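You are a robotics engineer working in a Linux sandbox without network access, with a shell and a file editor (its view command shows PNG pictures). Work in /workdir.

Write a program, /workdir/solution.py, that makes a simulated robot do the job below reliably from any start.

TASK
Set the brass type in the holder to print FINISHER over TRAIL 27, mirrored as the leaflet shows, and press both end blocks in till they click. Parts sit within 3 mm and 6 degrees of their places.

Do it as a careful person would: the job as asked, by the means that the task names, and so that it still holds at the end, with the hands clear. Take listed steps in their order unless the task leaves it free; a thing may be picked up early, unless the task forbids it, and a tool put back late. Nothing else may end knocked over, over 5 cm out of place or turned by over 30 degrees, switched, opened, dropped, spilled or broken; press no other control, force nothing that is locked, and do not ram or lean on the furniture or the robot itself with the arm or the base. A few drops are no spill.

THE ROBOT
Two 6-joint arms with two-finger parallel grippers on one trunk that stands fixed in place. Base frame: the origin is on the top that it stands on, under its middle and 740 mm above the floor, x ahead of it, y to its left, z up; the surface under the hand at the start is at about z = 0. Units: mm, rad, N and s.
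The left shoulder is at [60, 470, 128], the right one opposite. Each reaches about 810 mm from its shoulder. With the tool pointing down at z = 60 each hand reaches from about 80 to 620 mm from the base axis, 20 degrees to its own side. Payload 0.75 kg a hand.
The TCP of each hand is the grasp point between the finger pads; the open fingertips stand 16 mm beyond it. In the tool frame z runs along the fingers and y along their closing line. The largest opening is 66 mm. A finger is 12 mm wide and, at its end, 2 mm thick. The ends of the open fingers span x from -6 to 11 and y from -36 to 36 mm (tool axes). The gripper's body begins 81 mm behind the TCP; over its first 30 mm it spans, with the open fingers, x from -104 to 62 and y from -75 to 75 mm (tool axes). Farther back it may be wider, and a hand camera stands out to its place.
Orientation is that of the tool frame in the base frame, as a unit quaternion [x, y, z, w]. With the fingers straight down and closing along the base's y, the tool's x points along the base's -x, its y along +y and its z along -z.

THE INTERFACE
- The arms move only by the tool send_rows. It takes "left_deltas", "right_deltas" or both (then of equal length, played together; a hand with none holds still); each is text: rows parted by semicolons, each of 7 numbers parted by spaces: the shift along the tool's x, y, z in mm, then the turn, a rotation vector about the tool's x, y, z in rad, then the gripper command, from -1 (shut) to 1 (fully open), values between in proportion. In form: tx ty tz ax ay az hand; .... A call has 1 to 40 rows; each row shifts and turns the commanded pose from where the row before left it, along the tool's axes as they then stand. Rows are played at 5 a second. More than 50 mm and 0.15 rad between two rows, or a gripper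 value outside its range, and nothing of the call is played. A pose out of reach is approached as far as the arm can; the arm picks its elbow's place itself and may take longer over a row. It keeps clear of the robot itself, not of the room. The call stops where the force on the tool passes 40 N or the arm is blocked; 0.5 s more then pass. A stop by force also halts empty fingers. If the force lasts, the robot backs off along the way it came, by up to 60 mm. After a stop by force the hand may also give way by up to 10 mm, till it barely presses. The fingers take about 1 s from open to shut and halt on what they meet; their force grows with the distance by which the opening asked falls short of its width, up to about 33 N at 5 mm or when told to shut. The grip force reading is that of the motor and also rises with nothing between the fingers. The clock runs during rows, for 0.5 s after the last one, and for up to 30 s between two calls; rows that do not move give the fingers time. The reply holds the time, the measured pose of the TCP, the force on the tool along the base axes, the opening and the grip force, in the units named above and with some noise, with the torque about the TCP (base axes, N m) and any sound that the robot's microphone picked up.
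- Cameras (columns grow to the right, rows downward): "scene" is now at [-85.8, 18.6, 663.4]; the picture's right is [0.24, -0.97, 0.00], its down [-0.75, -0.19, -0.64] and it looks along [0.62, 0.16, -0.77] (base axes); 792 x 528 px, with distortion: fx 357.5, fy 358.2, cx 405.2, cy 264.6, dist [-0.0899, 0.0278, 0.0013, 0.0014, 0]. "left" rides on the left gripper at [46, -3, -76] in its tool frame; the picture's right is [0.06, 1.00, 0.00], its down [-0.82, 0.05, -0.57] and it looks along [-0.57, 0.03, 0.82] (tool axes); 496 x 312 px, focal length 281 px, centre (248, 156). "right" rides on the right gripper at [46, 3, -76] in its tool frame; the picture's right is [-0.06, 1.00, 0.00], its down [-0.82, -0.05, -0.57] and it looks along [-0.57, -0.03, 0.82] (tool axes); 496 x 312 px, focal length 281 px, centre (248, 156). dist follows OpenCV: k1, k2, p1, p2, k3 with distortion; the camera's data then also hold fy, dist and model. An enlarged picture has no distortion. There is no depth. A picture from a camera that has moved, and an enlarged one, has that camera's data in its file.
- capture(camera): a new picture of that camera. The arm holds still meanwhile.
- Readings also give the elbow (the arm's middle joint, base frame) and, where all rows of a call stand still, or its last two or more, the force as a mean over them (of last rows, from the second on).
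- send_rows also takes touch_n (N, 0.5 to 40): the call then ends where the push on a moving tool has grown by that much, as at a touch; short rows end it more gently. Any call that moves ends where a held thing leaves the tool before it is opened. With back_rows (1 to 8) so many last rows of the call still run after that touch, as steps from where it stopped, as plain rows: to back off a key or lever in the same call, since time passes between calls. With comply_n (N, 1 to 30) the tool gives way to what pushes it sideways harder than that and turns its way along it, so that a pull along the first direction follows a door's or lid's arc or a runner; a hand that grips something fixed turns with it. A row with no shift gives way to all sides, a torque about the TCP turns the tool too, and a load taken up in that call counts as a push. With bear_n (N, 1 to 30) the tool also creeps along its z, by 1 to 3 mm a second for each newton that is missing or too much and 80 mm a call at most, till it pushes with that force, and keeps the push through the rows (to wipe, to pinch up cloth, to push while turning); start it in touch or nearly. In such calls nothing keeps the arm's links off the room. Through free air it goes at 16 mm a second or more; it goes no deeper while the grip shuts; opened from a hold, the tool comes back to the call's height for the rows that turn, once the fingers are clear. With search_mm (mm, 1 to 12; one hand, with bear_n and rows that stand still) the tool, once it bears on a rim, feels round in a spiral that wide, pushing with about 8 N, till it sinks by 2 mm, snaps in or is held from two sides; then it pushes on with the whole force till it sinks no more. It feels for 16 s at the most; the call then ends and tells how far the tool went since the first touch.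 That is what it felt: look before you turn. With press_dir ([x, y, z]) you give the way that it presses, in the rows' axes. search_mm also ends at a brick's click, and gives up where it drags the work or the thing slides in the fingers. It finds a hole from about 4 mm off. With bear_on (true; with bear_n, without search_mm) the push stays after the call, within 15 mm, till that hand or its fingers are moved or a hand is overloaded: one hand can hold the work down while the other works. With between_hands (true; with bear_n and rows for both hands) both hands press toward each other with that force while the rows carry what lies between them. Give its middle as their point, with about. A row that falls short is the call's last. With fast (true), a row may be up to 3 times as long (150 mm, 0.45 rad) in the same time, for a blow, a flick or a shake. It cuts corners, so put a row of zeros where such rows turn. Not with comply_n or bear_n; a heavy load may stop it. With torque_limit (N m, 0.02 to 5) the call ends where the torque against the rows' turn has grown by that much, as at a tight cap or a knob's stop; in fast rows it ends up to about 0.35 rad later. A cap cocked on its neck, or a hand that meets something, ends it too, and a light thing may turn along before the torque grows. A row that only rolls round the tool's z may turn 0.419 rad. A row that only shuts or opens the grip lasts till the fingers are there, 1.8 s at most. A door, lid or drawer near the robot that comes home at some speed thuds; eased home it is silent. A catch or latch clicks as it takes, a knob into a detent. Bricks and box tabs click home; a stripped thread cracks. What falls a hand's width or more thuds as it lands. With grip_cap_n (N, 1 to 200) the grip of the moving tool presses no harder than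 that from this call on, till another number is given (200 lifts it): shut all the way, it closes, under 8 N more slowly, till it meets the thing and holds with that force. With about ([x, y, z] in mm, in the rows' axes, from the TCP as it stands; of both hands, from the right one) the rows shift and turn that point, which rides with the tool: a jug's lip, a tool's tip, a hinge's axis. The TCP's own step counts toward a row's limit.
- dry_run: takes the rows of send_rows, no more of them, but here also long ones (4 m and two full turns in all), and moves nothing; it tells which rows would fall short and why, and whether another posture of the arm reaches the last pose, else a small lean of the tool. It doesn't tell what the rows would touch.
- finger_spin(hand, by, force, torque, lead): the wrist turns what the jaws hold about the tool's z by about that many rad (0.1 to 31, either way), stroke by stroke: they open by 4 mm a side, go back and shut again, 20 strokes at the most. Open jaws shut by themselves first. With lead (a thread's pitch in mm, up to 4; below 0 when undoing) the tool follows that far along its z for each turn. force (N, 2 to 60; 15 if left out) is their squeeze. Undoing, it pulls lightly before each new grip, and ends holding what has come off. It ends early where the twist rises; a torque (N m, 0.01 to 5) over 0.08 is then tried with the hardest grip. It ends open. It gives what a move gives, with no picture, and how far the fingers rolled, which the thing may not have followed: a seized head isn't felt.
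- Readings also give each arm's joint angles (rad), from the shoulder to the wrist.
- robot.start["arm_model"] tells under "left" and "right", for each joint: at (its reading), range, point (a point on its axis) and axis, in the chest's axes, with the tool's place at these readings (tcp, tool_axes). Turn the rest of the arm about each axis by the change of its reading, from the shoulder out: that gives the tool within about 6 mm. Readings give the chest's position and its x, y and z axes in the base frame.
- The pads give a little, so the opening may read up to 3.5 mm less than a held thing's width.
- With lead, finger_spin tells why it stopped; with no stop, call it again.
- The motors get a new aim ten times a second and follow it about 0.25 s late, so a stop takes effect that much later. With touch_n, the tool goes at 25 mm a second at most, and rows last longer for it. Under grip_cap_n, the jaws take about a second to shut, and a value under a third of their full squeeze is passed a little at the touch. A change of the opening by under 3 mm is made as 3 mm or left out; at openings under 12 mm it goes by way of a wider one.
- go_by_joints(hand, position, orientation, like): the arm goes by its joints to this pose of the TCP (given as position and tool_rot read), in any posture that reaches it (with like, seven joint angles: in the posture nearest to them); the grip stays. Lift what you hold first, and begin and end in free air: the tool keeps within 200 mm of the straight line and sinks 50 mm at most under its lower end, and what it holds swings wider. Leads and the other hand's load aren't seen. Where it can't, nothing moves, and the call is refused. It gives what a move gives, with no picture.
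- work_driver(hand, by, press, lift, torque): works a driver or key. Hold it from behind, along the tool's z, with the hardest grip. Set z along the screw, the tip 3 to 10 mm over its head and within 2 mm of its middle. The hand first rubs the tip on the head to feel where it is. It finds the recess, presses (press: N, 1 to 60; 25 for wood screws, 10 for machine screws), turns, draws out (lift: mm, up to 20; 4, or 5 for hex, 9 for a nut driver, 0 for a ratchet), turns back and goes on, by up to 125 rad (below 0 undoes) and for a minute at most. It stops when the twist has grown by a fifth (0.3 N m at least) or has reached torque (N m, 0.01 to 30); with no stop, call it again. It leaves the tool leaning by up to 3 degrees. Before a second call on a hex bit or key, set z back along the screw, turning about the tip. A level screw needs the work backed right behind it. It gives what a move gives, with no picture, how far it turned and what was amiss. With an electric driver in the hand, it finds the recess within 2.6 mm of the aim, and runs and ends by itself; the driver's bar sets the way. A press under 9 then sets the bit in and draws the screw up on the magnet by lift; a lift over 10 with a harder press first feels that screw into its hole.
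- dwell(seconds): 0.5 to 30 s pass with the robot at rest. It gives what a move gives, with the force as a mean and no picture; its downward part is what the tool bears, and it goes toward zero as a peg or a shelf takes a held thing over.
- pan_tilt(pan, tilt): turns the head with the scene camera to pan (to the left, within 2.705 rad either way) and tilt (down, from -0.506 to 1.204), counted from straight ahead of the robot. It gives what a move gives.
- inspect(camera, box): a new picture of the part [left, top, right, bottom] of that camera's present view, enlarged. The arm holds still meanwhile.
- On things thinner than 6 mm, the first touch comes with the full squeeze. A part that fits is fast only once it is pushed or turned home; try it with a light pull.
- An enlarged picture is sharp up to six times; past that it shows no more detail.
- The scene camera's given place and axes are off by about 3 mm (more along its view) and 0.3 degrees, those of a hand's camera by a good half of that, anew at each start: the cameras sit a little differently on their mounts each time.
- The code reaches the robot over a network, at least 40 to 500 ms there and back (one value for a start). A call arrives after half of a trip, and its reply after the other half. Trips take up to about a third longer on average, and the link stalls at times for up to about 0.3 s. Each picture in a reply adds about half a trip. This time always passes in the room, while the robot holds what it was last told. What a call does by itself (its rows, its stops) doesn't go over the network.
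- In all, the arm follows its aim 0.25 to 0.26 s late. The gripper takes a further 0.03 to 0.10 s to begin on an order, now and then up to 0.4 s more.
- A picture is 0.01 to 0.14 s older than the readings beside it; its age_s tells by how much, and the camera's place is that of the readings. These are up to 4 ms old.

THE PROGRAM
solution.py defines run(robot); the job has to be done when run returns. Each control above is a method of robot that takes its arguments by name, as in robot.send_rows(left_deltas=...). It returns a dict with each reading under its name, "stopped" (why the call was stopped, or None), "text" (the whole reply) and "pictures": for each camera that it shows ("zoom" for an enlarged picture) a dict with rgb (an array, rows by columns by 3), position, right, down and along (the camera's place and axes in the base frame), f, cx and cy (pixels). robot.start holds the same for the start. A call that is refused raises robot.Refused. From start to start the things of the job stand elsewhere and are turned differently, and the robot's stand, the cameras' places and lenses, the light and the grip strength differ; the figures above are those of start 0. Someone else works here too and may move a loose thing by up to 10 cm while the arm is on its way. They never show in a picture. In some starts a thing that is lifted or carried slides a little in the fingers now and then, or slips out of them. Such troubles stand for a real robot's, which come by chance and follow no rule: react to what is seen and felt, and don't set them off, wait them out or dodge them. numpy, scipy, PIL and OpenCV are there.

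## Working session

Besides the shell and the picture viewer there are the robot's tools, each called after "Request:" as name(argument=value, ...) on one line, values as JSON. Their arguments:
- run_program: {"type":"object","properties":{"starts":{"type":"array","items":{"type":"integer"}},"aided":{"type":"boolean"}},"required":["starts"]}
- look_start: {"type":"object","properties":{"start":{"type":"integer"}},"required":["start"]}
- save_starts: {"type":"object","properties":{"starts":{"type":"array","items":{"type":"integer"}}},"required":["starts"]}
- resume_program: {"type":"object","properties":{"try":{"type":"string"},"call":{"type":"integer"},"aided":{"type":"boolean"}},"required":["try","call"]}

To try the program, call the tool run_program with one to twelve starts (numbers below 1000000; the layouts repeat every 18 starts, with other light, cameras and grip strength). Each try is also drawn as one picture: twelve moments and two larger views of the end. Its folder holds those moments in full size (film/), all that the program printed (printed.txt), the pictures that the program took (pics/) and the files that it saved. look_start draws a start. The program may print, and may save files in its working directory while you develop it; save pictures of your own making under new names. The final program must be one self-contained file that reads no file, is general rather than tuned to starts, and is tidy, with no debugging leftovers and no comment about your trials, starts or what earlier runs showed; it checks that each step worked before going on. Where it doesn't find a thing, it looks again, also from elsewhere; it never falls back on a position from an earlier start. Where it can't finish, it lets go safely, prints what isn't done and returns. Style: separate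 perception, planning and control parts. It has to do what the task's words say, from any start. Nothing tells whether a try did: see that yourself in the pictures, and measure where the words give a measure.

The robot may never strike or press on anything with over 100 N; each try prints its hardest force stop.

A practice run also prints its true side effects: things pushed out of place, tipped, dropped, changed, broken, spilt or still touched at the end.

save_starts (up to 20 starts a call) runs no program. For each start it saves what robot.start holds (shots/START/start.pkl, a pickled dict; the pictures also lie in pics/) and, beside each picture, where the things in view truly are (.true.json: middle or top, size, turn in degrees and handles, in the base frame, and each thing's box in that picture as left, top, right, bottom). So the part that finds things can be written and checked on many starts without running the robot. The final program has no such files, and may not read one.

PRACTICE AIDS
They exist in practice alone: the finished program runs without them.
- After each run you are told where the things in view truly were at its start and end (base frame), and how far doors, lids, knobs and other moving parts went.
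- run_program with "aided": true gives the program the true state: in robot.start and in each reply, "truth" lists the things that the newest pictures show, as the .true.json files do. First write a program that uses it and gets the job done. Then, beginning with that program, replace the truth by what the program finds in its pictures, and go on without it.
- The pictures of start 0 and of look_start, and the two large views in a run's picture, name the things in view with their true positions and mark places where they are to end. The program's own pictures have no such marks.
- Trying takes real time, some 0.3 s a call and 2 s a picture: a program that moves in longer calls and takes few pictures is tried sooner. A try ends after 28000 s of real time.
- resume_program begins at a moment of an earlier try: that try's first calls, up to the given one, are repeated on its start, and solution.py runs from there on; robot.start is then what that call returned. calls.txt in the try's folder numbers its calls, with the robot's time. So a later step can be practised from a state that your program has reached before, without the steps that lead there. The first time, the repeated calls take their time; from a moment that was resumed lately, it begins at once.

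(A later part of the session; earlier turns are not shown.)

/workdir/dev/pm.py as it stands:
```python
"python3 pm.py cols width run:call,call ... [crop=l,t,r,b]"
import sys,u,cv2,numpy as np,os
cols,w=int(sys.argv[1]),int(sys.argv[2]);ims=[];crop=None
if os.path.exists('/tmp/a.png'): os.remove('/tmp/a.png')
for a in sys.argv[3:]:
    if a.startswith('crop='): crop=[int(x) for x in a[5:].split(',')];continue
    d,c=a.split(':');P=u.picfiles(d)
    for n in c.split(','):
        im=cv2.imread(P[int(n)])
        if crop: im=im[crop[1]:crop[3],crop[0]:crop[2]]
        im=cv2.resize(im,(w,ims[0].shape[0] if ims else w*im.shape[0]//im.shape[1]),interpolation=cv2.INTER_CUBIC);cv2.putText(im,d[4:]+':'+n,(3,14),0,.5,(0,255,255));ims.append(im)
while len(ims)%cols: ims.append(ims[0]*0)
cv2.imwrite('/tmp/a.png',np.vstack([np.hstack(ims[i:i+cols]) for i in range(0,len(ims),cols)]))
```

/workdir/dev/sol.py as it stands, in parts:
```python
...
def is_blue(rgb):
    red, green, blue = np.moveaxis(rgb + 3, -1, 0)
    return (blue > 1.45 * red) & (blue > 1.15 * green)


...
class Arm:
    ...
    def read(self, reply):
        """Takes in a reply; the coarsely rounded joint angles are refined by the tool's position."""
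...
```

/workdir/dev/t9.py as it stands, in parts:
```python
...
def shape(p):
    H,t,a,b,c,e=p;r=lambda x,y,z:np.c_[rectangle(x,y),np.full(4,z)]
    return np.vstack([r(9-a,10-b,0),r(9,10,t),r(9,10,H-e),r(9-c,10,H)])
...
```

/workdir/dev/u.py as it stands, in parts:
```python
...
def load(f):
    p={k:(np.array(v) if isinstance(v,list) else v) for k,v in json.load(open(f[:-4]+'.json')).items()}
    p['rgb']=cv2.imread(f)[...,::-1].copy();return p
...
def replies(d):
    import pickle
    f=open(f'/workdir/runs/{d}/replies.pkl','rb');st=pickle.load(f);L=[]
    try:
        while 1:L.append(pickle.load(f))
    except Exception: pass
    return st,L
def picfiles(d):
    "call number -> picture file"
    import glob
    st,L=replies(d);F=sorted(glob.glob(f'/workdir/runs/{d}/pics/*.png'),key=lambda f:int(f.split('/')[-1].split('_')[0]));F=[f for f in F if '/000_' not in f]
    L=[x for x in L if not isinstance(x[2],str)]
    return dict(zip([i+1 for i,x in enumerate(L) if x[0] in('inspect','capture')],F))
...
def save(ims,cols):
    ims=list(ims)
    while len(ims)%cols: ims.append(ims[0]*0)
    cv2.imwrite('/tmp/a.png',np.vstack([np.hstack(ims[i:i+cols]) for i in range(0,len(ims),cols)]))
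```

Request:
run_program(starts=[1008,1009,1010,1011,1012,1013,1014,1015,1016,1017,1018,1019])

```text
start 1008: the program ran to its end; ended at 795 s after 504 calls; force stops 0; side effects: none; picture: runs/033_start1008/film.png
truly, at the start (base frame, mm): letter f type middle [255.0, -38.0, 18.0], turned -72.0 degrees; letter i type middle [406.0, 462.0, 18.0], turned -92.0 degrees; letter n type middle [354.0, 419.0, 18.0], turned -92.0 degrees; letter i type middle [221.0, -96.0, 18.0], turned -72.0 degrees; letter s type middle [316.0, -65.0, 18.0], turned -72.0 degrees; letter h type middle [454.0, 415.0, 18.0], turned -92.0 degrees; letter e type middle [283.0, -123.0, 18.0], turned -72.0 degrees; letter r type middle [402.0, 372.0, 18.0], turned -92.0 degrees; letter t type middle [353.0, 374.0, 18.0], turned -92.0 degrees; letter r type middle [302.0, -22.0, 18.0], turned -72.0 degrees; letter a type middle [456.0, 460.0, 18.0], turned -92.0 degrees; letter i type middle [235.0, -139.0, 18.0], turned -72.0 degrees; letter l type middle [404.0, 417.0, 18.0], turned -92.0 degrees; blank space type middle [269.0, -80.0, 17.0], turned -72.0 degrees; figure two type middle [452.0, 370.0, 18.0], turned -92.0 degrees; figure seven type middle [207.0, -53.0, 18.0], turned -72.0 degrees
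truly, at the end (base frame, mm): letter f type middle [357.0, 107.0, 34.0], turned -90.0 degrees; letter i type middle [357.0, 152.0, 34.0], turned -90.0 degrees; letter n type middle [357.0, 137.0, 34.0], turned -90.0 degrees; letter i type middle [357.0, 122.0, 34.0], turned -90.0 degrees; letter s type middle [357.0, 167.0, 34.0], turned -90.0 degrees; letter h type middle [357.0, 182.0, 34.0], turned -90.0 degrees; letter e type middle [357.0, 197.0, 34.0], turned -90.0 degrees; letter r type middle [357.0, 213.0, 34.0], turned -90.0 degrees; letter t type middle [303.0, 107.0, 34.0], turned -90.0 degrees; letter r type middle [303.0, 122.0, 34.0], turned -90.0 degrees; letter a type middle [303.0, 137.0, 34.0], turned -90.0 degrees; letter i type middle [303.0, 152.0, 34.0], turned -90.0 degrees; letter l type middle [303.0, 167.0, 34.0], turned -90.0 degrees; blank space type middle [303.0, 182.0, 33.0], turned -90.0 degrees; figure two type middle [303.0, 197.0, 34.0], turned -90.0 degrees; figure seven type middle [303.0, 212.0, 34.0], turned -90.0 degrees
Both lines are set and both end blocks have clicked.

start 1009: the program ran to its end; ended at 892 s after 565 calls; force stops 0; side effects: none; picture: runs/033_start1009/film.png
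truly, at the start (base frame, mm): letter f type middle [397.0, -57.0, 18.0], turned -81.0 degrees; letter i type middle [357.0, 396.0, 18.0], turned -75.0 degrees; letter n type middle [321.0, 339.0, 18.0], turned -75.0 degrees; letter i type middle [355.0, -110.0, 18.0], turned -81.0 degrees; letter s type middle [453.0, -94.0, 18.0], turned -81.0 degrees; letter h type middle [417.0, 366.0, 18.0], turned -75.0 degrees; letter e type middle [411.0, -146.0, 18.0], turned -81.0 degrees; letter r type middle [381.0, 309.0, 18.0], turned -75.0 degrees; letter t type middle [333.0, 296.0, 18.0], turned -75.0 degrees; letter r type middle [446.0, -49.0, 18.0], turned -81.0 degrees; letter a type middle [405.0, 409.0, 18.0], turned -75.0 degrees; letter i type middle [362.0, -154.0, 18.0], turned -81.0 degrees; letter l type middle [369.0, 352.0, 18.0], turned -75.0 degrees; blank space type middle [404.0, -102.0, 17.0], turned -81.0 degrees; figure two type middle [429.0, 322.0, 18.0], turned -75.0 degrees; figure seven type middle [347.0, -65.0, 18.0], turned -81.0 degrees
truly, at the end (base frame, mm): letter f type middle [357.0, 57.0, 34.0], turned -90.0 degrees; letter i type middle [303.0, 102.0, 34.0], turned -90.0 degrees; letter n type middle [357.0, 87.0, 34.0], turned -90.0 degrees; letter i type middle [357.0, 72.0, 34.0], turned -90.0 degrees; letter s type middle [357.0, 117.0, 34.0], turned -90.0 degrees; letter h type middle [357.0, 132.0, 34.0], turned -90.0 degrees; letter e type middle [357.0, 147.0, 34.0], turned -90.0 degrees; letter r type middle [357.0, 162.0, 34.0], turned -90.0 degrees; letter t type middle [303.0, 57.0, 34.0], turned -90.0 degrees; letter r type middle [303.0, 72.0, 34.0], turned -90.0 degrees; letter a type middle [303.0, 87.0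, 34.0], turned -90.0 degrees; letter i type middle [357.0, 102.0, 34.0], turned -90.0 degrees; letter l type middle [303.0, 117.0, 34.0], turned -90.0 degrees; blank space type middle [303.0, 132.0, 33.0], turned -90.0 degrees; figure two type middle [303.0, 147.0, 34.0], turned -90.0 degrees; figure seven type middle [303.0, 162.0, 34.0], turned -90.0 degrees
Both lines are set and both end blocks have clicked.

start 1010: the program ran to its end; ended at 1008 s after 596 calls; force stops 0; side effects: none; picture: runs/033_start1010/film.png
truly, at the start (base frame, mm): letter f type middle [456.0, -57.0, 18.0], turned -108.0 degrees; letter i type middle [255.0, 392.0, 18.0], turned -55.0 degrees; letter n type middle [240.0, 326.0, 18.0], turned -55.0 degrees; letter i type middle [395.0, -85.0, 18.0], turned -108.0 degrees; letter s type middle [491.0, -115.0, 18.0], turned -108.0 degrees; letter h type middle [322.0, 384.0, 18.0], turned -55.0 degrees; letter e type middle [429.0, -143.0, 18.0], turned -108.0 degrees; letter r type middle [307.0, 318.0, 18.0], turned -55.0 degrees; letter t type middle [266.0, 289.0, 18.0], turned -55.0 degrees; letter r type middle [504.0, -72.0, 18.0], turned -108.0 degrees; letter a type middle [296.0, 420.0, 18.0], turned -55.0 degrees; letter i type middle [382.0, -128.0, 18.0], turned -108.0 degrees; letter l type middle [281.0, 355.0, 18.0], turned -55.0 degrees; blank space type middle [443.0, -100.0, 17.0], turned -108.0 degrees; figure two type middle [348.0, 347.0, 18.0], turned -55.0 degrees; figure seven type middle [409.0, -42.0, 18.0], turned -108.0 degrees
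truly, at the end (base frame, mm): letter f type middle [407.0, 107.0, 34.0], turned -90.0 degrees; letter i type middle [353.0, 152.0, 34.0], turned -90.0 degrees; letter n type middle [407.0, 137.0, 34.0], turned -90.0 degrees; letter i type middle [407.0, 122.0, 34.0], turned -90.0 degrees; letter s type middle [407.0, 167.0, 34.0], turned -90.0 degrees; letter h type middle [407.0, 182.0, 34.0], turned -90.0 degrees; letter e type middle [407.0, 197.0, 34.0], turned -90.0 degrees; letter r type middle [407.0, 212.0, 34.0], turned -90.0 degrees; letter t type middle [353.0, 107.0, 34.0], turned -90.0 degrees; letter r type middle [353.0, 122.0, 34.0], turned -90.0 degrees; letter a type middle [353.0, 137.0, 34.0], turned -90.0 degrees; letter i type middle [407.0, 152.0, 34.0], turned -90.0 degrees; letter l type middle [353.0, 167.0, 34.0], turned -90.0 degrees; blank space type middle [353.0, 182.0, 33.0], turned -90.0 degrees; figure two type middle [353.0, 197.0, 34.0], turned -90.0 degrees; figure seven type middle [353.0, 212.0, 34.0], turned -90.0 degrees
Setback: the F is not where it was.
Both lines are set and both end blocks have clicked.

start 1011: the program ran to its end; ended at 1268 s after 727 calls; force stops 0; side effects: none; picture: runs/033_start1011/film.png
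truly, at the start (base frame, mm): letter f type middle [472.0, -35.0, 18.0], turned -112.0 degrees; letter i type middle [369.0, 432.0, 18.0], turned -66.0 degrees; letter n type middle [342.0, 370.0, 18.0], turned -66.0 degrees; letter i type middle [409.0, -58.0, 18.0], turned -112.0 degrees; letter s type middle [502.0, -95.0, 18.0], turned -112.0 degrees; letter h type middle [433.0, 411.0, 18.0], turned -66.0 degrees; letter e type middle [439.0, -118.0, 18.0], turned -112.0 degrees; letter r type middle [406.0, 350.0, 18.0], turned -66.0 degrees; letter t type middle [360.0, 329.0, 18.0], turned -66.0 degrees; letter r type middle [519.0, -53.0, 18.0], turned -112.0 degrees; letter a type middle [414.0, 452.0, 18.0], turned -66.0 degrees; letter i type middle [392.0, -99.0, 18.0], turned -112.0 degrees; letter l type middle [387.0, 391.0, 18.0], turned -66.0 degrees; blank space type middle [455.0, -76.0, 17.0], turned -112.0 degrees; figure two type middle [451.0, 370.0, 18.0], turned -66.0 degrees; figure seven type middle [426.0, -16.0, 18.0], turned -112.0 degrees
truly, at the end (base frame, mm): letter f type middle [407.0, 107.0, 34.0], turned -90.0 degrees; letter i type middle [353.0, 152.0, 34.0], turned -90.0 degrees; letter n type middle [407.0, 137.0, 34.0], turned -90.0 degrees; letter i type middle [407.0, 122.0, 34.0], turned -90.0 degrees; letter s type middle [407.0, 167.0, 34.0], turned -90.0 degrees; letter h type middle [407.0, 182.0, 34.0], turned -90.0 degrees; letter e type middle [407.0, 197.0, 34.0], turned -90.0 degrees; letter r type middle [407.0, 212.0, 34.0], turned -90.0 degrees; letter t type middle [353.0, 107.0, 34.0], turned -90.0 degrees; letter r type middle [353.0, 122.0, 34.0], turned -90.0 degrees; letter a type middle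 [353.0, 137.0, 34.0], turned -90.0 degrees; letter i type middle [407.0, 152.0, 34.0], turned -90.0 degrees; letter l type middle [353.0, 167.0, 34.0], turned -90.0 degrees; blank space type middle [353.0, 182.0, 33.0], turned -90.0 degrees; figure two type middle [353.0, 197.0, 34.0], turned -90.0 degrees; figure seven type middle [353.0, 212.0, 34.0], turned -90.0 degrees
Setback: the right arm was stopped in row 9 (right hand): the held thing left the tool.
Setback: the left arm was stopped in row 6 (left hand): the held thing left the tool.
Both lines are set and both end blocks have clicked.

start 1012: the program ran to its end; ended at 828 s after 508 calls; force stops 0; side effects: none; picture: runs/033_start1012/film.png
truly, at the start (base frame, mm): letter f type middle [341.0, 4.0, 18.0], turned -88.0 degrees; letter i type middle [263.0, 446.0, 18.0], turned -84.0 degrees; letter n type middle [218.0, 396.0, 18.0], turned -84.0 degrees; letter i type middle [292.0, -43.0, 18.0], turned -88.0 degrees; letter s type middle [392.0, -40.0, 18.0], turned -88.0 degrees; letter h type middle [318.0, 407.0, 18.0], turned -84.0 degrees; letter e type middle [343.0, -86.0, 18.0], turned -88.0 degrees; letter r type middle [273.0, 357.0, 18.0], turned -84.0 degrees; letter t type middle [223.0, 351.0, 18.0], turned -84.0 degrees; letter r type middle [391.0, 5.0, 18.0], turned -88.0 degrees; letter a type middle [313.0, 452.0, 18.0], turned -84.0 degrees; letter i type middle [293.0, -88.0, 18.0], turned -88.0 degrees; letter l type middle [268.0, 402.0, 18.0], turned -84.0 degrees; blank space type middle [342.0, -41.0, 17.0], turned -88.0 degrees; figure two type middle [323.0, 363.0, 18.0], turned -84.0 degrees; figure seven type middle [291.0, 2.0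, 18.0], turned -88.0 degrees
truly, at the end (base frame, mm): letter f type middle [407.0, 107.0, 34.0], turned -90.0 degrees; letter i type middle [353.0, 152.0, 34.0], turned -90.0 degrees; letter n type middle [407.0, 137.0, 34.0], turned -90.0 degrees; letter i type middle [407.0, 122.0, 34.0], turned -90.0 degrees; letter s type middle [407.0, 167.0, 34.0], turned -90.0 degrees; letter h type middle [407.0, 182.0, 34.0], turned -90.0 degrees; letter e type middle [407.0, 197.0, 34.0], turned -90.0 degrees; letter r type middle [407.0, 213.0, 34.0], turned -89.0 degrees; letter t type middle [353.0, 107.0, 34.0], turned -90.0 degrees; letter r type middle [353.0, 122.0, 34.0], turned -90.0 degrees; letter a type middle [353.0, 137.0, 34.0], turned -90.0 degrees; letter i type middle [407.0, 152.0, 34.0], turned -90.0 degrees; letter l type middle [353.0, 167.0, 34.0], turned -90.0 degrees; blank space type middle [353.0, 182.0, 33.0], turned -90.0 degrees; figure two type middle [353.0, 197.0, 34.0], turned -90.0 degrees; figure seven type middle [353.0, 212.0, 34.0], turned -90.0 degrees
Setback: the left arm was stopped in row 7 (left hand): the held thing left the tool.
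Both lines are set and both end blocks have clicked.

start 1013: the program ran to its end; ended at 903 s after 554 calls; force stops 0; side effects: none; picture: runs/033_start1013/film.png
truly, at the start (base frame, mm): letter f type middle [182.0, -102.0, 18.0], turned -108.0 degrees; letter i type middle [338.0, 368.0, 18.0], turned -80.0 degrees; letter n type middle [296.0, 315.0, 18.0], turned -80.0 degrees; letter i type middle [120.0, -129.0, 18.0], turned -108.0 degrees; letter s type middle [215.0, -160.0, 18.0], turned -108.0 degrees; letter h type middle [394.0, 332.0, 18.0], turned -80.0 degrees; letter e type middle [154.0, -188.0, 18.0], turned -108.0 degrees; letter r type middle [353.0, 279.0, 18.0], turned -80.0 degrees; letter t type middle [303.0, 271.0, 18.0], turned -80.0 degrees; letter r type middle [229.0, -117.0, 18.0], turned -108.0 degrees; letter a type middle [387.0, 376.0, 18.0], turned -80.0 degrees; letter i type middle [106.0, -172.0, 18.0], turned -108.0 degrees; letter l type middle [345.0, 324.0, 18.0], turned -80.0 degrees; blank space type middle [168.0, -145.0, 17.0], turned -108.0 degrees; figure two type middle [402.0, 288.0, 18.0], turned -80.0 degrees; figure seven type middle [134.0, -87.0, 18.0], turned -108.0 degrees
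truly, at the end (base frame, mm): letter f type middle [307.0, 7.0, 34.0], turned -90.0 degrees; letter i type middle [253.0, 52.0, 34.0], turned -90.0 degrees; letter n type middle [307.0, 37.0, 34.0], turned -90.0 degrees; letter i type middle [307.0, 22.0, 34.0], turned -90.0 degrees; letter s type middle [307.0, 67.0, 34.0], turned -90.0 degrees; letter h type middle [307.0, 82.0, 34.0], turned -90.0 degrees; letter e type middle [307.0, 97.0, 34.0], turned -90.0 degrees; letter r type middle [307.0, 113.0, 34.0], turned -90.0 degrees; letter t type middle [253.0, 7.0, 34.0], turned -90.0 degrees; letter r type middle [253.0, 22.0, 34.0], turned -90.0 degrees; letter a type middle [253.0, 37.0, 34.0], turned -90.0 degrees; letter i type middle [307.0, 52.0, 34.0], turned -90.0 degrees; letter l type middle [253.0, 67.0, 34.0], turned -90.0 degrees; blank space type middle [253.0, 82.0, 33.0], turned -90.0 degrees; figure two type middle [253.0, 97.0, 34.0], turned -90.0 degrees; figure seven type middle [253.0, 112.0, 34.0], turned -90.0 degrees
Both lines are set and both end blocks have clicked.

start 1014: the program ran to its end; ended at 1215 s after 637 calls; force stops 0; side effects: none; picture: runs/033_start1014/film.png
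truly, at the start (base frame, mm): letter f type middle [365.0, -34.0, 18.0], turned -82.0 degrees; letter i type middle [273.0, 452.0, 18.0], turned -91.0 degrees; letter n type middle [222.0, 408.0, 18.0], turned -91.0 degrees; letter i type middle [322.0, -86.0, 18.0], turned -82.0 degrees; letter s type middle [421.0, -72.0, 18.0], turned -82.0 degrees; letter h type middle [322.0, 406.0, 18.0], turned -91.0 degrees; letter e type middle [378.0, -124.0, 18.0], turned -82.0 degrees; letter r type middle [272.0, 362.0, 18.0], turned -91.0 degrees; letter t type middle [222.0, 363.0, 18.0], turned -91.0 degrees; letter r type middle [415.0, -28.0, 18.0], turned -82.0 degrees; letter a type middle [323.0, 451.0, 18.0], turned -91.0 degrees; letter i type middle [328.0, -131.0, 18.0], turned -82.0 degrees; letter l type middle [272.0, 407.0, 18.0], turned -91.0 degrees; blank space type middle [372.0, -79.0, 17.0], turned -82.0 degrees; figure two type middle [322.0, 361.0, 18.0], turned -91.0 degrees; figure seven type middle [316.0, -41.0, 18.0], turned -82.0 degrees
truly, at the end (base frame, mm): letter f type middle [407.0, 107.0, 34.0], turned -90.0 degrees; letter i type middle [353.0, 152.0, 34.0], turned -90.0 degrees; letter n type middle [407.0, 137.0, 34.0], turned -90.0 degrees; letter i type middle [407.0, 122.0, 34.0], turned -90.0 degrees; letter s type middle [407.0, 167.0, 34.0], turned -90.0 degrees; letter h type middle [407.0, 182.0, 34.0], turned -90.0 degrees; letter e type middle [407.0, 197.0, 34.0], turned -90.0 degrees; letter r type middle [407.0, 212.0, 34.0], turned -90.0 degrees; letter t type middle [353.0, 107.0, 34.0], turned -90.0 degrees; letter r type middle [353.0, 122.0, 34.0], turned -90.0 degrees; letter a type middle [353.0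, 137.0, 34.0], turned -90.0 degrees; letter i type middle [407.0, 152.0, 34.0], turned -90.0 degrees; letter l type middle [353.0, 167.0, 34.0], turned -90.0 degrees; blank space type middle [353.0, 182.0, 33.0], turned -90.0 degrees; figure two type middle [353.0, 197.0, 34.0], turned -90.0 degrees; figure seven type middle [353.0, 212.0, 34.0], turned -90.0 degrees
Setback: the right arm was stopped in row 8 (right hand): the held thing left the tool.
Both lines are set and both end blocks have clicked.

start 1015: the program ran to its end; ended at 1735 s after 943 calls; force stops 2, the hardest at 48 N; side effects: none; picture: runs/033_start1015/film.png
truly, at the start (base frame, mm): letter f type middle [203.0, -120.0, 18.0], turned -93.0 degrees; letter i type middle [338.0, 376.0, 18.0], turned -116.0 degrees; letter n type middle [273.0, 358.0, 18.0], turned -116.0 degrees; letter i type middle [152.0, -163.0, 18.0], turned -93.0 degrees; letter s type middle [251.0, -167.0, 18.0], turned -93.0 degrees; letter h type middle [363.0, 313.0, 18.0], turned -116.0 degrees; letter e type middle [199.0, -210.0, 18.0], turned -93.0 degrees; letter r type middle [298.0, 295.0, 18.0], turned -116.0 degrees; letter t type middle [253.0, 317.0, 18.0], turned -116.0 degrees; letter r type middle [253.0, -123.0, 18.0], turned -93.0 degrees; letter a type middle [383.0, 354.0, 18.0], turned -116.0 degrees; letter i type middle [149.0, -208.0, 18.0], turned -93.0 degrees; letter l type middle [318.0, 335.0, 18.0], turned -116.0 degrees; blank space type middle [201.0, -165.0, 17.0], turned -93.0 degrees; figure two type middle [343.0, 273.0, 18.0], turned -116.0 degrees; figure seven type middle [154.0, -118.0, 18.0], turned -93.0 degrees
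truly, at the end (base frame, mm): letter f type middle [307.0, 7.0, 34.0], turned -90.0 degrees; letter i type middle [253.0, 52.0, 34.0], turned -90.0 degrees; letter n type middle [307.0, 37.0, 34.0], turned -90.0 degrees; letter i type middle [307.0, 22.0, 34.0], turned -90.0 degrees; letter s type middle [307.0, 67.0, 34.0], turned -90.0 degrees; letter h type middle [307.0, 82.0, 34.0], turned -90.0 degrees; letter e type middle [307.0, 97.0, 34.0], turned -90.0 degrees; letter r type middle [307.0, 112.0, 34.0], turned -90.0 degrees; letter t type middle [253.0, 7.0, 34.0], turned -90.0 degrees; letter r type middle [253.0, 22.0, 34.0], turned -90.0 degrees; letter a type middle [253.0, 37.0, 34.0], turned -90.0 degrees; letter i type middle [307.0, 52.0, 34.0], turned -90.0 degrees; letter l type middle [253.0, 67.0, 34.0], turned -90.0 degrees; blank space type middle [253.0, 82.0, 33.0], turned -90.0 degrees; figure two type middle [253.0, 97.0, 34.0], turned -90.0 degrees; figure seven type middle [253.0, 112.0, 34.0], turned -90.0 degrees
Setback: the right arm was stopped in row 7 (right hand): the held thing left the tool.
Setback: an end block did not click.
Setback: an end block did not click.
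Setback: the fingers did not close squarely on an end block.
Setback: an end block is not where it was.
Setback: the fingers did not close squarely on an end block.
Setback: the right arm was stopped in row 22 (right hand): the held thing left the tool.
Both lines are set and both end blocks have clicked.

start 1016: the program ran to its end; ended at 791 s after 477 calls; force stops 0; side effects: none; picture: runs/033_start1016/film.png
truly, at the start (base frame, mm): letter f type middle [282.0, -14.0, 18.0], turned -109.0 degrees; letter i type middle [289.0, 480.0, 18.0], turned -79.0 degrees; letter n type middle [249.0, 426.0, 18.0], turned -79.0 degrees; letter i type middle [220.0, -40.0, 18.0], turned -109.0 degrees; letter s type middle [315.0, -73.0, 18.0], turned -109.0 degrees; letter h type middle [347.0, 445.0, 18.0], turned -79.0 degrees; letter e type middle [253.0, -99.0, 18.0], turned -109.0 degrees; letter r type middle [306.0, 391.0, 18.0], turned -79.0 degrees; letter t type middle [257.0, 382.0, 18.0], turned -79.0 degrees; letter r type middle [330.0, -30.0, 18.0], turned -109.0 degrees; letter a type middle [338.0, 489.0, 18.0], turned -79.0 degrees; letter i type middle [206.0, -83.0, 18.0], turned -109.0 degrees; letter l type middle [298.0, 436.0, 18.0], turned -79.0 degrees; blank space type middle [268.0, -56.0, 17.0], turned -109.0 degrees; figure two type middle [355.0, 401.0, 18.0], turned -79.0 degrees; figure seven type middle [235.0, 2.0, 18.0], turned -109.0 degrees
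truly, at the end (base frame, mm): letter f type middle [307.0, 107.0, 34.0], turned -90.0 degrees; letter i type middle [253.0, 152.0, 34.0], turned -90.0 degrees; letter n type middle [307.0, 137.0, 34.0], turned -90.0 degrees; letter i type middle [307.0, 122.0, 34.0], turned -90.0 degrees; letter s type middle [307.0, 167.0, 34.0], turned -90.0 degrees; letter h type middle [307.0, 182.0, 34.0], turned -90.0 degrees; letter e type middle [307.0, 197.0, 34.0], turned -90.0 degrees; letter r type middle [307.0, 212.0, 34.0], turned -90.0 degrees; letter t type middle [253.0, 107.0, 34.0], turned -90.0 degrees; letter r type middle [253.0, 122.0, 34.0], turned -90.0 degrees; letter a type middle [253.0, 137.0, 34.0], turned -90.0 degrees; letter i type middle [307.0, 152.0, 34.0], turned -90.0 degrees; letter l type middle [253.0, 167.0, 34.0], turned -90.0 degrees; blank space type middle [253.0, 182.0, 33.0], turned -90.0 degrees; figure two type middle [253.0, 198.0, 34.0], turned -90.0 degrees; figure seven type middle [253.0, 213.0, 34.0], turned -90.0 degrees
Setback: the left arm was stopped in row 6 (left hand): the held thing left the tool.
Both lines are set and both end blocks have clicked.

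start 1017: the program ran to its end; ended at 991 s after 617 calls; force stops 0; side effects: none; picture: runs/033_start1017/film.png
truly, at the start (base frame, mm): letter f type middle [281.0, -44.0, 18.0], turned -72.0 degrees; letter i type middle [379.0, 467.0, 18.0], turned -91.0 degrees; letter n type middle [328.0, 423.0, 18.0], turned -91.0 degrees; letter i type middle [248.0, -102.0, 18.0], turned -72.0 degrees; letter s type middle [343.0, -71.0, 18.0], turned -72.0 degrees; letter h type middle [428.0, 421.0, 18.0], turned -91.0 degrees; letter e type middle [309.0, -130.0, 18.0], turned -72.0 degrees; letter r type middle [377.0, 377.0, 18.0], turned -91.0 degrees; letter t type middle [327.0, 378.0, 18.0], turned -91.0 degrees; letter r type middle [329.0, -29.0, 18.0], turned -72.0 degrees; letter a type middle [429.0, 466.0, 18.0], turned -91.0 degrees; letter i type middle [262.0, -145.0, 18.0], turned -72.0 degrees; letter l type middle [378.0, 422.0, 18.0], turned -91.0 degrees; blank space type middle [295.0, -87.0, 17.0], turned -72.0 degrees; figure two type middle [427.0, 376.0, 18.0], turned -91.0 degrees; figure seven type middle [234.0, -60.0, 18.0], turned -72.0 degrees
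truly, at the end (base frame, mm): letter f type middle [407.0, 107.0, 34.0], turned -90.0 degrees; letter i type middle [407.0, 152.0, 34.0], turned -90.0 degrees; letter n type middle [407.0, 137.0, 34.0], turned -90.0 degrees; letter i type middle [407.0, 122.0, 34.0], turned -90.0 degrees; letter s type middle [407.0, 167.0, 34.0], turned -90.0 degrees; letter h type middle [407.0, 182.0, 34.0], turned -90.0 degrees; letter e type middle [407.0, 197.0, 34.0], turned -90.0 degrees; letter r type middle [407.0, 212.0, 34.0], turned -90.0 degrees; letter t type middle [353.0, 107.0, 34.0], turned -90.0 degrees; letter r type middle [353.0, 122.0, 34.0], turned -90.0 degrees; letter a type middle [353.0, 137.0, 34.0], turned -90.0 degrees; letter i type middle [353.0, 152.0, 34.0], turned -90.0 degrees; letter l type middle [353.0, 167.0, 34.0], turned -90.0 degrees; blank space type middle [353.0, 182.0, 33.0], turned -90.0 degrees; figure two type middle [353.0, 197.0, 34.0], turned -90.0 degrees; figure seven type middle [353.0, 213.0, 34.0], turned -91.0 degrees
Setback: the left arm was stopped in row 6 (left hand): the held thing left the tool.
Setback: an end block has slipped out of the fingers.
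Both lines are set and both end blocks have clicked.

start 1018: the program ran to its end; ended at 988 s after 559 calls; force stops 0; side effects: none; picture: runs/033_start1018/film.png
truly, at the start (base frame, mm): letter f type middle [229.0, -81.0, 18.0], turned -119.0 degrees; letter i type middle [358.0, 306.0, 18.0], turned -115.0 degrees; letter n type middle [294.0, 287.0, 18.0], turned -115.0 degrees; letter i type middle [163.0, -96.0, 18.0], turned -119.0 degrees; letter s type middle [251.0, -145.0, 18.0], turned -119.0 degrees; letter h type middle [385.0, 244.0, 18.0], turned -115.0 degrees; letter e type middle [185.0, -160.0, 18.0], turned -119.0 degrees; letter r type middle [320.0, 225.0, 18.0], turned -115.0 degrees; letter t type middle [275.0, 246.0, 18.0], turned -115.0 degrees; letter r type middle [273.0, -105.0, 18.0], turned -119.0 degrees; letter a type middle [404.0, 285.0, 18.0], turned -115.0 degrees; letter i type middle [142.0, -136.0, 18.0], turned -119.0 degrees; letter l type middle [339.0, 266.0, 18.0], turned -115.0 degrees; blank space type middle [207.0, -120.0, 17.0], turned -119.0 degrees; figure two type middle [365.0, 204.0, 18.0], turned -115.0 degrees; figure seven type middle [185.0, -57.0, 18.0], turned -119.0 degrees
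truly, at the end (base frame, mm): letter f type middle [307.0, 7.0, 34.0], turned -90.0 degrees; letter i type middle [253.0, 52.0, 34.0], turned -90.0 degrees; letter n type middle [307.0, 37.0, 34.0], turned -90.0 degrees; letter i type middle [307.0, 22.0, 34.0], turned -90.0 degrees; letter s type middle [307.0, 67.0, 34.0], turned -90.0 degrees; letter h type middle [307.0, 82.0, 34.0], turned -90.0 degrees; letter e type middle [307.0, 97.0, 34.0], turned -90.0 degrees; letter r type middle [307.0, 113.0, 34.0], turned -90.0 degrees; letter t type middle [253.0, 7.0, 34.0], turned -90.0 degrees; letter r type middle [253.0, 22.0, 34.0], turned -90.0 degrees; letter a type middle [253.0, 37.0, 34.0], turned -90.0 degrees; letter i type middle [307.0, 52.0, 34.0], turned -90.0 degrees; letter l type middle [253.0, 67.0, 34.0], turned -90.0 degrees; blank space type middle [253.0, 82.0, 33.0], turned -90.0 degrees; figure two type middle [253.0, 97.0, 34.0], turned -90.0 degrees; figure seven type middle [253.0, 113.0, 34.0], turned -90.0 degrees
Both lines are set and both end blocks have clicked.

start 1019: the program ran to its end; ended at 1121 s after 643 calls; force stops 0; side effects: none; picture: runs/033_start1019/film.png
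truly, at the start (base frame, mm): letter f type middle [386.0, -44.0, 18.0], turned -86.0 degrees; letter i type middle [336.0, 440.0, 18.0], turned -78.0 degrees; letter n type middle [296.0, 386.0, 18.0], turned -78.0 degrees; letter i type middle [339.0, -92.0, 18.0], turned -86.0 degrees; letter s type middle [438.0, -85.0, 18.0], turned -86.0 degrees; letter h type middle [394.0, 406.0, 18.0], turned -78.0 degrees; letter e type middle [391.0, -134.0, 18.0], turned -86.0 degrees; letter r type middle [354.0, 352.0, 18.0], turned -78.0 degrees; letter t type middle [306.0, 342.0, 18.0], turned -78.0 degrees; letter r type middle [436.0, -40.0, 18.0], turned -86.0 degrees; letter a type middle [385.0, 450.0, 18.0], turned -78.0 degrees; letter i type middle [342.0, -137.0, 18.0], turned -86.0 degrees; letter l type middle [345.0, 396.0, 18.0], turned -78.0 degrees; blank space type middle [389.0, -89.0, 17.0], turned -86.0 degrees; figure two type middle [403.0, 362.0, 18.0], turned -78.0 degrees; figure seven type middle [336.0, -47.0, 18.0], turned -86.0 degrees
truly, at the end (base frame, mm): letter f type middle [407.0, 107.0, 34.0], turned -90.0 degrees; letter i type middle [407.0, 152.0, 34.0], turned -90.0 degrees; letter n type middle [407.0, 137.0, 34.0], turned -90.0 degrees; letter i type middle [407.0, 122.0, 34.0], turned -90.0 degrees; letter s type middle [407.0, 167.0, 34.0], turned -90.0 degrees; letter h type middle [407.0, 182.0, 34.0], turned -90.0 degrees; letter e type middle [407.0, 197.0, 34.0], turned -90.0 degrees; letter r type middle [407.0, 212.0, 34.0], turned -90.0 degrees; letter t type middle [353.0, 107.0, 34.0], turned -90.0 degrees; letter r type middle [353.0, 122.0, 34.0], turned -90.0 degrees; letter a type middle [353.0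, 137.0, 34.0], turned -90.0 degrees; letter i type middle [353.0, 152.0, 34.0], turned -90.0 degrees; letter l type middle [353.0, 167.0, 34.0], turned -90.0 degrees; blank space type middle [353.0, 182.0, 33.0], turned -90.0 degrees; figure two type middle [353.0, 197.0, 34.0], turned -90.0 degrees; figure seven type middle [353.0, 212.0, 34.0], turned -90.0 degrees
Setback: the E is not where it was.
Both lines are set and both end blocks have clicked.
```

```bash
cd /workdir/dev; cat u.py | head -30; cat > fin.py <<'E'
"fin.py NNN: last close view of the holder of each try"
import sys,glob,json,cv2,numpy as np,re
ims=[]
for d in sorted(glob.glob(f'/workdir/runs/{sys.argv[1]}_start*')):
    J=sorted(glob.glob(d+'/pics/*_zoom.json'),key=lambda p:int(re.search(r'(\d+)_zoom',p).group(1)))
    fs=[json.load(open(j))['f'] for j in J[-14:]];k=max(i for i,f in enumerate(fs) if f>5*min(x for x in fs if x>330))
    w=max(i for i,f in enumerate(fs) if f<600);im=cv2.imread(J[-14:][w+1][:-4]+'png');h,W=im.shape[:2]
    im=cv2.resize(im[h//8:h*7//8,W//8:W*7//8],(400,267),interpolation=cv2.INTER_AREA);cv2.putText(im,d.split('start')[1],(3,14),0,.5,(0,0,255));ims.append(im)
while len(ims)%3: ims.append(ims[0]*0)
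cv2.imwrite('/tmp/a.png',np.vstack([np.hstack(ims[i:i+3]) for i in range(0,len(ims),3)]))
E
python3 fin.py 033; grep -vE "s (inspect|send_rows)$" ../runs/033_start1015/calls.txt | tail -32 | cut -c1-120 | tr '\n' ';'
```

```text
import json,numpy as np,cv2
from scipy.spatial.transform import Rotation as Rot
np.set_printoptions(precision=2,suppress=True,linewidth=200)
def load(f):
    p={k:(np.array(v) if isinstance(v,list) else v) for k,v in json.load(open(f[:-4]+'.json')).items()}
    p['rgb']=cv2.imread(f)[...,::-1].copy();return p
def back(p,uv,z):
    K=np.array([[p['f'],0,p['cx']],[0,p.get('fy',p['f']),p['cy']],[0,0,1]])
    n=cv2.undistortPoints(np.array(uv,float).reshape(-1,1,2),K,np.array(p.get('dist',np.zeros(5)))).reshape(-1,2)
    d=n[:,:1]*p['right']+n[:,1:]*p['down']+p['along']
    return p['position']+d*((z-p['position'][2])/d[:,2:])
def plots(fn,panels,cols=3,W=420,H=300):
    "panels: list of (title,[(x,y),...],line)"
    ims=[];C=[(200,0,0),(0,0,220),(0,150,0),(0,140,220),(150,0,150),(100,100,100),(150,150,0)]
    for P in panels:
        t,S=P[:2];im=np.full((H,W,3),255,np.uint8)
        X=np.concatenate([s[0] for s in S]);Y=np.concatenate([s[1] for s in S]);x0,x1,y0,y1=X.min(),X.max()+1e-9,Y.min(),Y.max()+1e-9
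        f=lambda x,y:(int(45+(x-x0)/(x1-x0)*(W-55)),int(H-20-(y-y0)/(y1-y0)*(H-40)))
        if y0<0<y1: cv2.line(im,f(x0,0),f(x1,0),(200,200,200))
        if x0<0<x1: cv2.line(im,f(0,y0),f(0,y1),(200,200,200))
        for i,s in enumerate(S):
            pts=[f(x,y) for x,y in zip(*s)]
            for q in pts: cv2.circle(im,q,2,C[i%7],-1)
            if len(P)>2: cv2.polylines(im,[np.array(pts)],False,C[i%7])
        for s,q in ((t,(60,12)),('%.3g'%y1,(0,22)),('%.3g'%y0,(0,H-20)),('%.3g'%x0,(40,H-4)),('%.3g'%x1,(W-45,H-4))): cv2.putText(im,s,q,0,.4,(0,0,0))
        ims.append(im)
    while len(ims)%cols: ims.append(ims[0]*0+255)
    cv2.imwrite(fn,np.vstack([np.hstack(ims[i:i+cols]) for i in range(0,len(ims),cols)]))
def replies(d):
    import pickle
3 4.7 s go_by_joints;35 59.4 s go_by_joints;62 105.8 s go_by_joints;80 140.1 s go_by_joints;120 209.2 s go_by_joints;138 243.7 s go_by_joints;159 282.7 s go_by_joints;177 316.6 s go_by_joints;218 384.7 s go_by_joints;236 418.5 s go_by_joints;297 516.1 s go_by_joints;315 551.0 s go_by_joints;395 681.0 s go_by_joints;413 714.9 s go_by_joints;456 783.6 s go_by_joints;474 817.8 s go_by_joints;522 907.2 s go_by_joints;533 933.2 s go_by_joints;571 1004.0 s go_by_joints;607 1071.0 s go_by_joints;630 1107.7 s go_by_joints;664 1163.5 s go_by_joints;681 1191.7 s go_by_joints;705 1247.4 s go_by_joints;735 1306.2 s go_by_joints;753 1355.4 s go_by_joints;773 1402.0 s go_by_joints;807 1469.4 s go_by_joints;848 1557.9 s go_by_joints;883 1628.3 s go_by_joints;905 1674.3 s go_by_joints;939 1732.5 s go_by_joints;Traceback (most recent call last):
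  File "/workdir/dev/fin.py", line 6, in <module>
    fs=[json.load(open(j))['f'] for j in J[-14:]];k=max(i for i,f in enumerate(fs) if f>5*min(x for x in fs if x>330))
                                                    ~~~^^^^^^^^^^^^^^^^^^^^^^^^^^^^^^^^^^^^^^^^^^^^^^^^^^^^^^^^^^^^^^^
ValueError: max() iterable argument is empty
```

View /tmp/a.png

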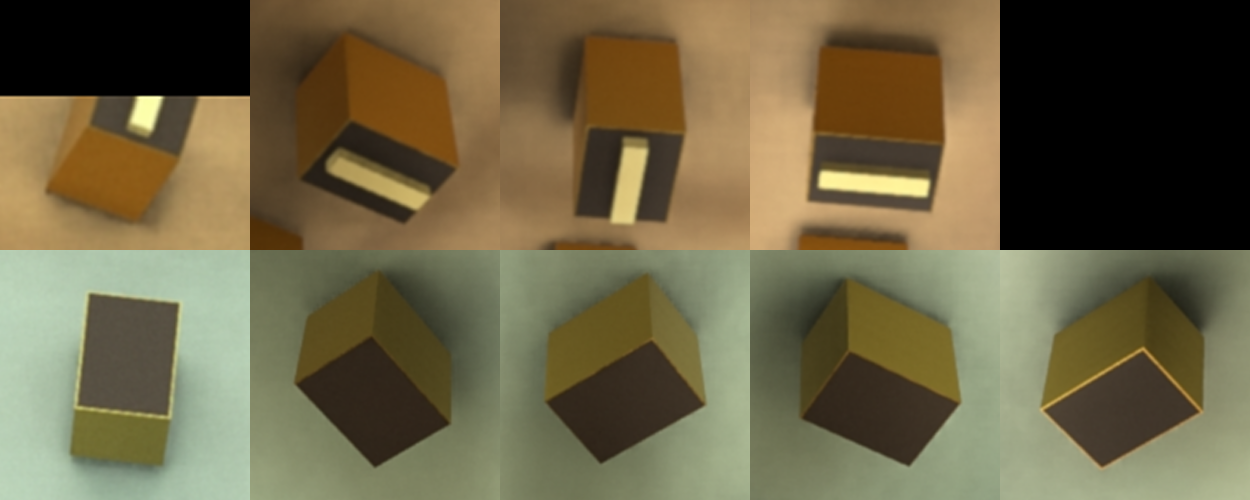

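```bash
cd /workdir/dev; sed -i "s/;k=max(i for i,f in enumerate(fs) if f>5\*min(x for x in fs if x>330))//" fin.py; sed -i "s/fs=\[json.load(open(j))\['f'\] for j in J\[-14:\]\]/fs=[(lambda c:c['f'] if c['position'][2]>500 else 1e9)(json.load(open(j))) for j in J[-14:]]/; s/if f<600/if f<1.1*min(fs)/" fin.py; rm /tmp/a.png; python3 fin.py 033
```

```text
(no output)
```

View /tmp/a.png

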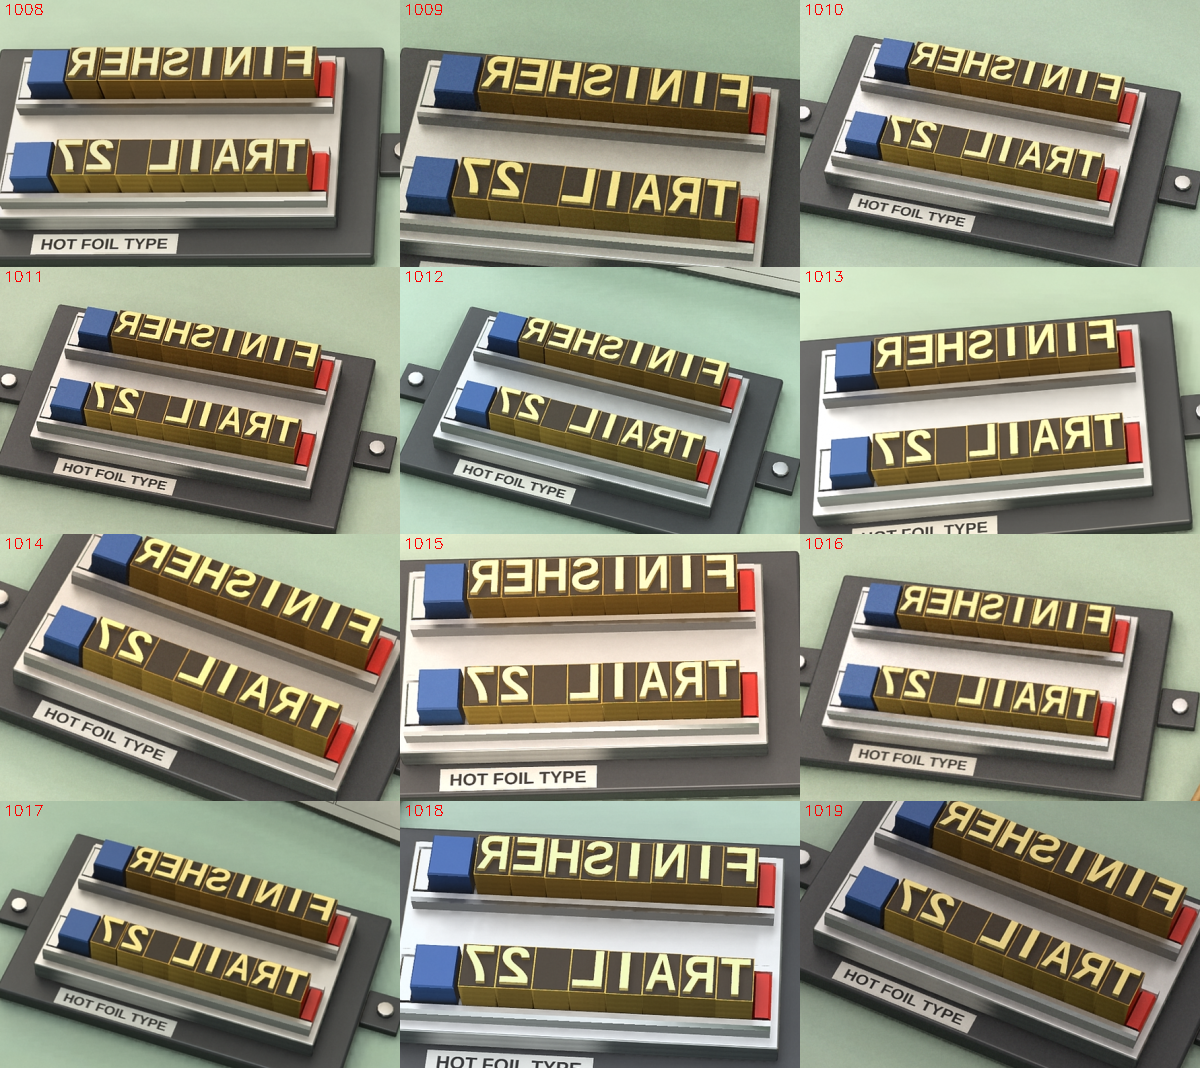

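```bash
cd /workdir/dev; sed -n 625,760p ../runs/033_start1015/calls.txt | awk '{printf "%s%s ",$1,substr($4,1,1)}'; echo; grep -A8 "def picfiles" u.py
```

```text
625s 626s 627s 628i 629s 630g 631i 632i 633i 634i 635i 636i 637i 638s 639i 640s 641i 642s 643s 644s 645i 646s 647i 648s 649i 650s 651i 652s 653s 654s 655i 656s 657s 658s 659s 660s 661s 662s 663s 664g 665i 666i 667i 668i 669i 670s 671i 672s 673i 674s 675s 676s 677s 678s 679s 680s 681g 682i 683i 684i 685i 686i 687s 688i 689i 690s 691i 692i 693s 694i 695i 696s 697i 698i 699s 700i 701s 702i 703s 704s 705g 706i 707i 708i 709i 710i 711i 712s 713i 714i 715s 716i 717i 718s 719i 720i 721s 722i 723i 724s 725i 726s 727i 728s 729s 730s 731s 732s 733s 734s 735g 736i 737i 738i 739i 740s 741i 742i 743s 744i 745i 746s 747i 748i 749s 750i 751i 752s 753g 754s 755i 756s 757i 758s 759s 760s 
def picfiles(d):
    "call number -> picture file"
    import glob
    st,L=replies(d);F=sorted(glob.glob(f'/workdir/runs/{d}/pics/*.png'),key=lambda f:int(f.split('/')[-1].split('_')[0]));F=[f for f in F if '/000_' not in f]
    L=[x for x in L if not isinstance(x[2],str)]
    return dict(zip([i+1 for i,x in enumerate(L) if x[0] in('inspect','capture')],F))
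def views(d,calls=None):
    "call -> (kw,picture,last readings)"
    st,L=replies(d);P=picfiles(d);last=st;out={}
```

```bash
cd /workdir/dev; python3 - <<'E'
s=open('u.py').read()
s=s.replace("""    st,L=replies(d);F=sorted(""","""    F=sorted(""").replace("""    L=[x for x in L if not isinstance(x[2],str)]
    return dict(zip([i+1 for i,x in enumerate(L) if x[0] in('inspect','capture')],F))""","""    return dict(zip([int(l.split()[0]) for l in open(f'/workdir/runs/{d}/calls.txt') if l.split()[3] in('inspect','capture')],F))""")
open('u.py','w').write(s)
E
python3 pm.py 4 310 033_start1015:632,641,645,649,651,655,666,671,683,707,727,737
```

```text
(no output)
```

View /tmp/a.png

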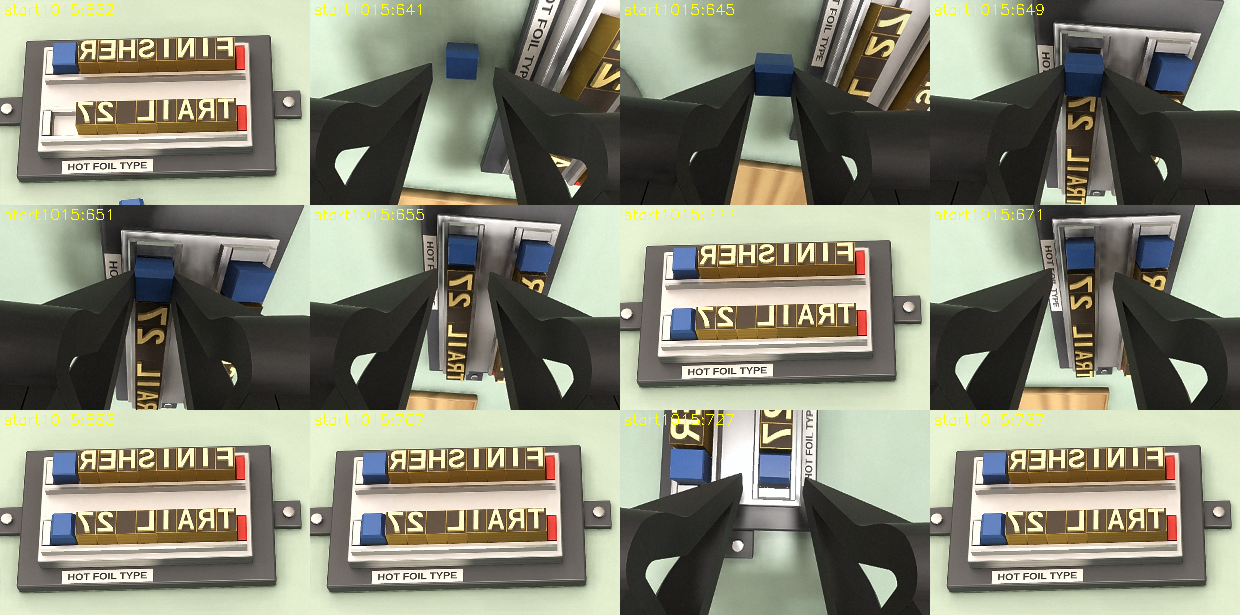

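```bash
cd /workdir/dev; sed -n 560,632p ../runs/033_start1015/calls.txt | awk '{printf "%s%s ",$1,substr($4,1,1)}'; echo;  sed -n 735,850p ../runs/033_start1015/calls.txt | awk '{printf "%s%s ",$1,substr($4,1,1)}'; python3 - <<'E'
import u,cv2,numpy as np,json
from sol import is_blue
P=u.picfiles('033_start1015');ims=[]
for n in [k for k in P if 572<k<700]:
    c=json.load(open(P[n][:-3]+'json'))
    if c['position'][2]>500 or c['f']<900 and n not in(641,645): continue
    im=cv2.imread(P[n]);m=np.uint8(is_blue(np.float32(im[...,::-1])));k,_,st,ce=cv2.connectedComponentsWithStats(m)
    ok=[i for i in range(1,k) if st[i,4]>300]
    if not ok: continue
    i=min(ok,key=lambda i:np.hypot(*(ce[i]-np.array(im.shape[1::-1])/2)));r=int(max(st[i,2:4])*1.5)
    x=cv2.resize(cv2.getRectSubPix(im,(r,r),tuple(ce[i])),(200,200),interpolation=cv2.INTER_CUBIC);x=np.uint8(255*(x/255.)**.6);cv2.putText(x,str(n),(2,14),0,.5,(0,0,255));ims.append(x)
ims=ims[:18]
while len(ims)%6: ims.append(ims[0]*0)
cv2.imwrite('/tmp/a.png',np.vstack([np.hstack(ims[i:i+6]) for i in range(0,len(ims),6)]))
E
```

```text
560i 561s 562s 563i 564s 565i 566s 567s 568s 569i 570s 571g 572s 573i 574s 575i 576s 577s 578s 579s 580s 581i 582s 583i 584s 585i 586s 587s 588s 589s 590s 591s 592s 593i 594s 595s 596s 597i 598s 599s 600s 601s 602s 603s 604s 605s 606s 607g 608i 609i 610i 611i 612i 613s 614i 615s 616i 617s 618s 619s 620i 621s 622i 623s 624i 625s 626s 627s 628i 629s 630g 631i 632i 
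735g 736i 737i 738i 739i 740s 741i 742i 743s 744i 745i 746s 747i 748i 749s 750i 751i 752s 753g 754s 755i 756s 757i 758s 759s 760s 761s 762s 763i 764s 765s 766i 767s 768i 769s 770s 771s 772s 773g 774i 775i 776i 777i 778i 779i 780i 781i 782i 783s 784i 785i 786s 787i 788i 789s 790i 791i 792s 793i 794i 795s 796i 797s 798i 799s 800s 801s 802i 803s 804s 805s 806s 807g 808i 809i 810i 811i 812i 813i 814s 815i 816i 817s 818i 819i 820s 821i 822i 823s 824i 825i 826s 827i 828i 829s 830i 831i 832s 833i 834s 835i 836s 837s 838s 839i 840s 841i 842s 843i 844s 845s 846s 847s 848g 849i 850i 
```

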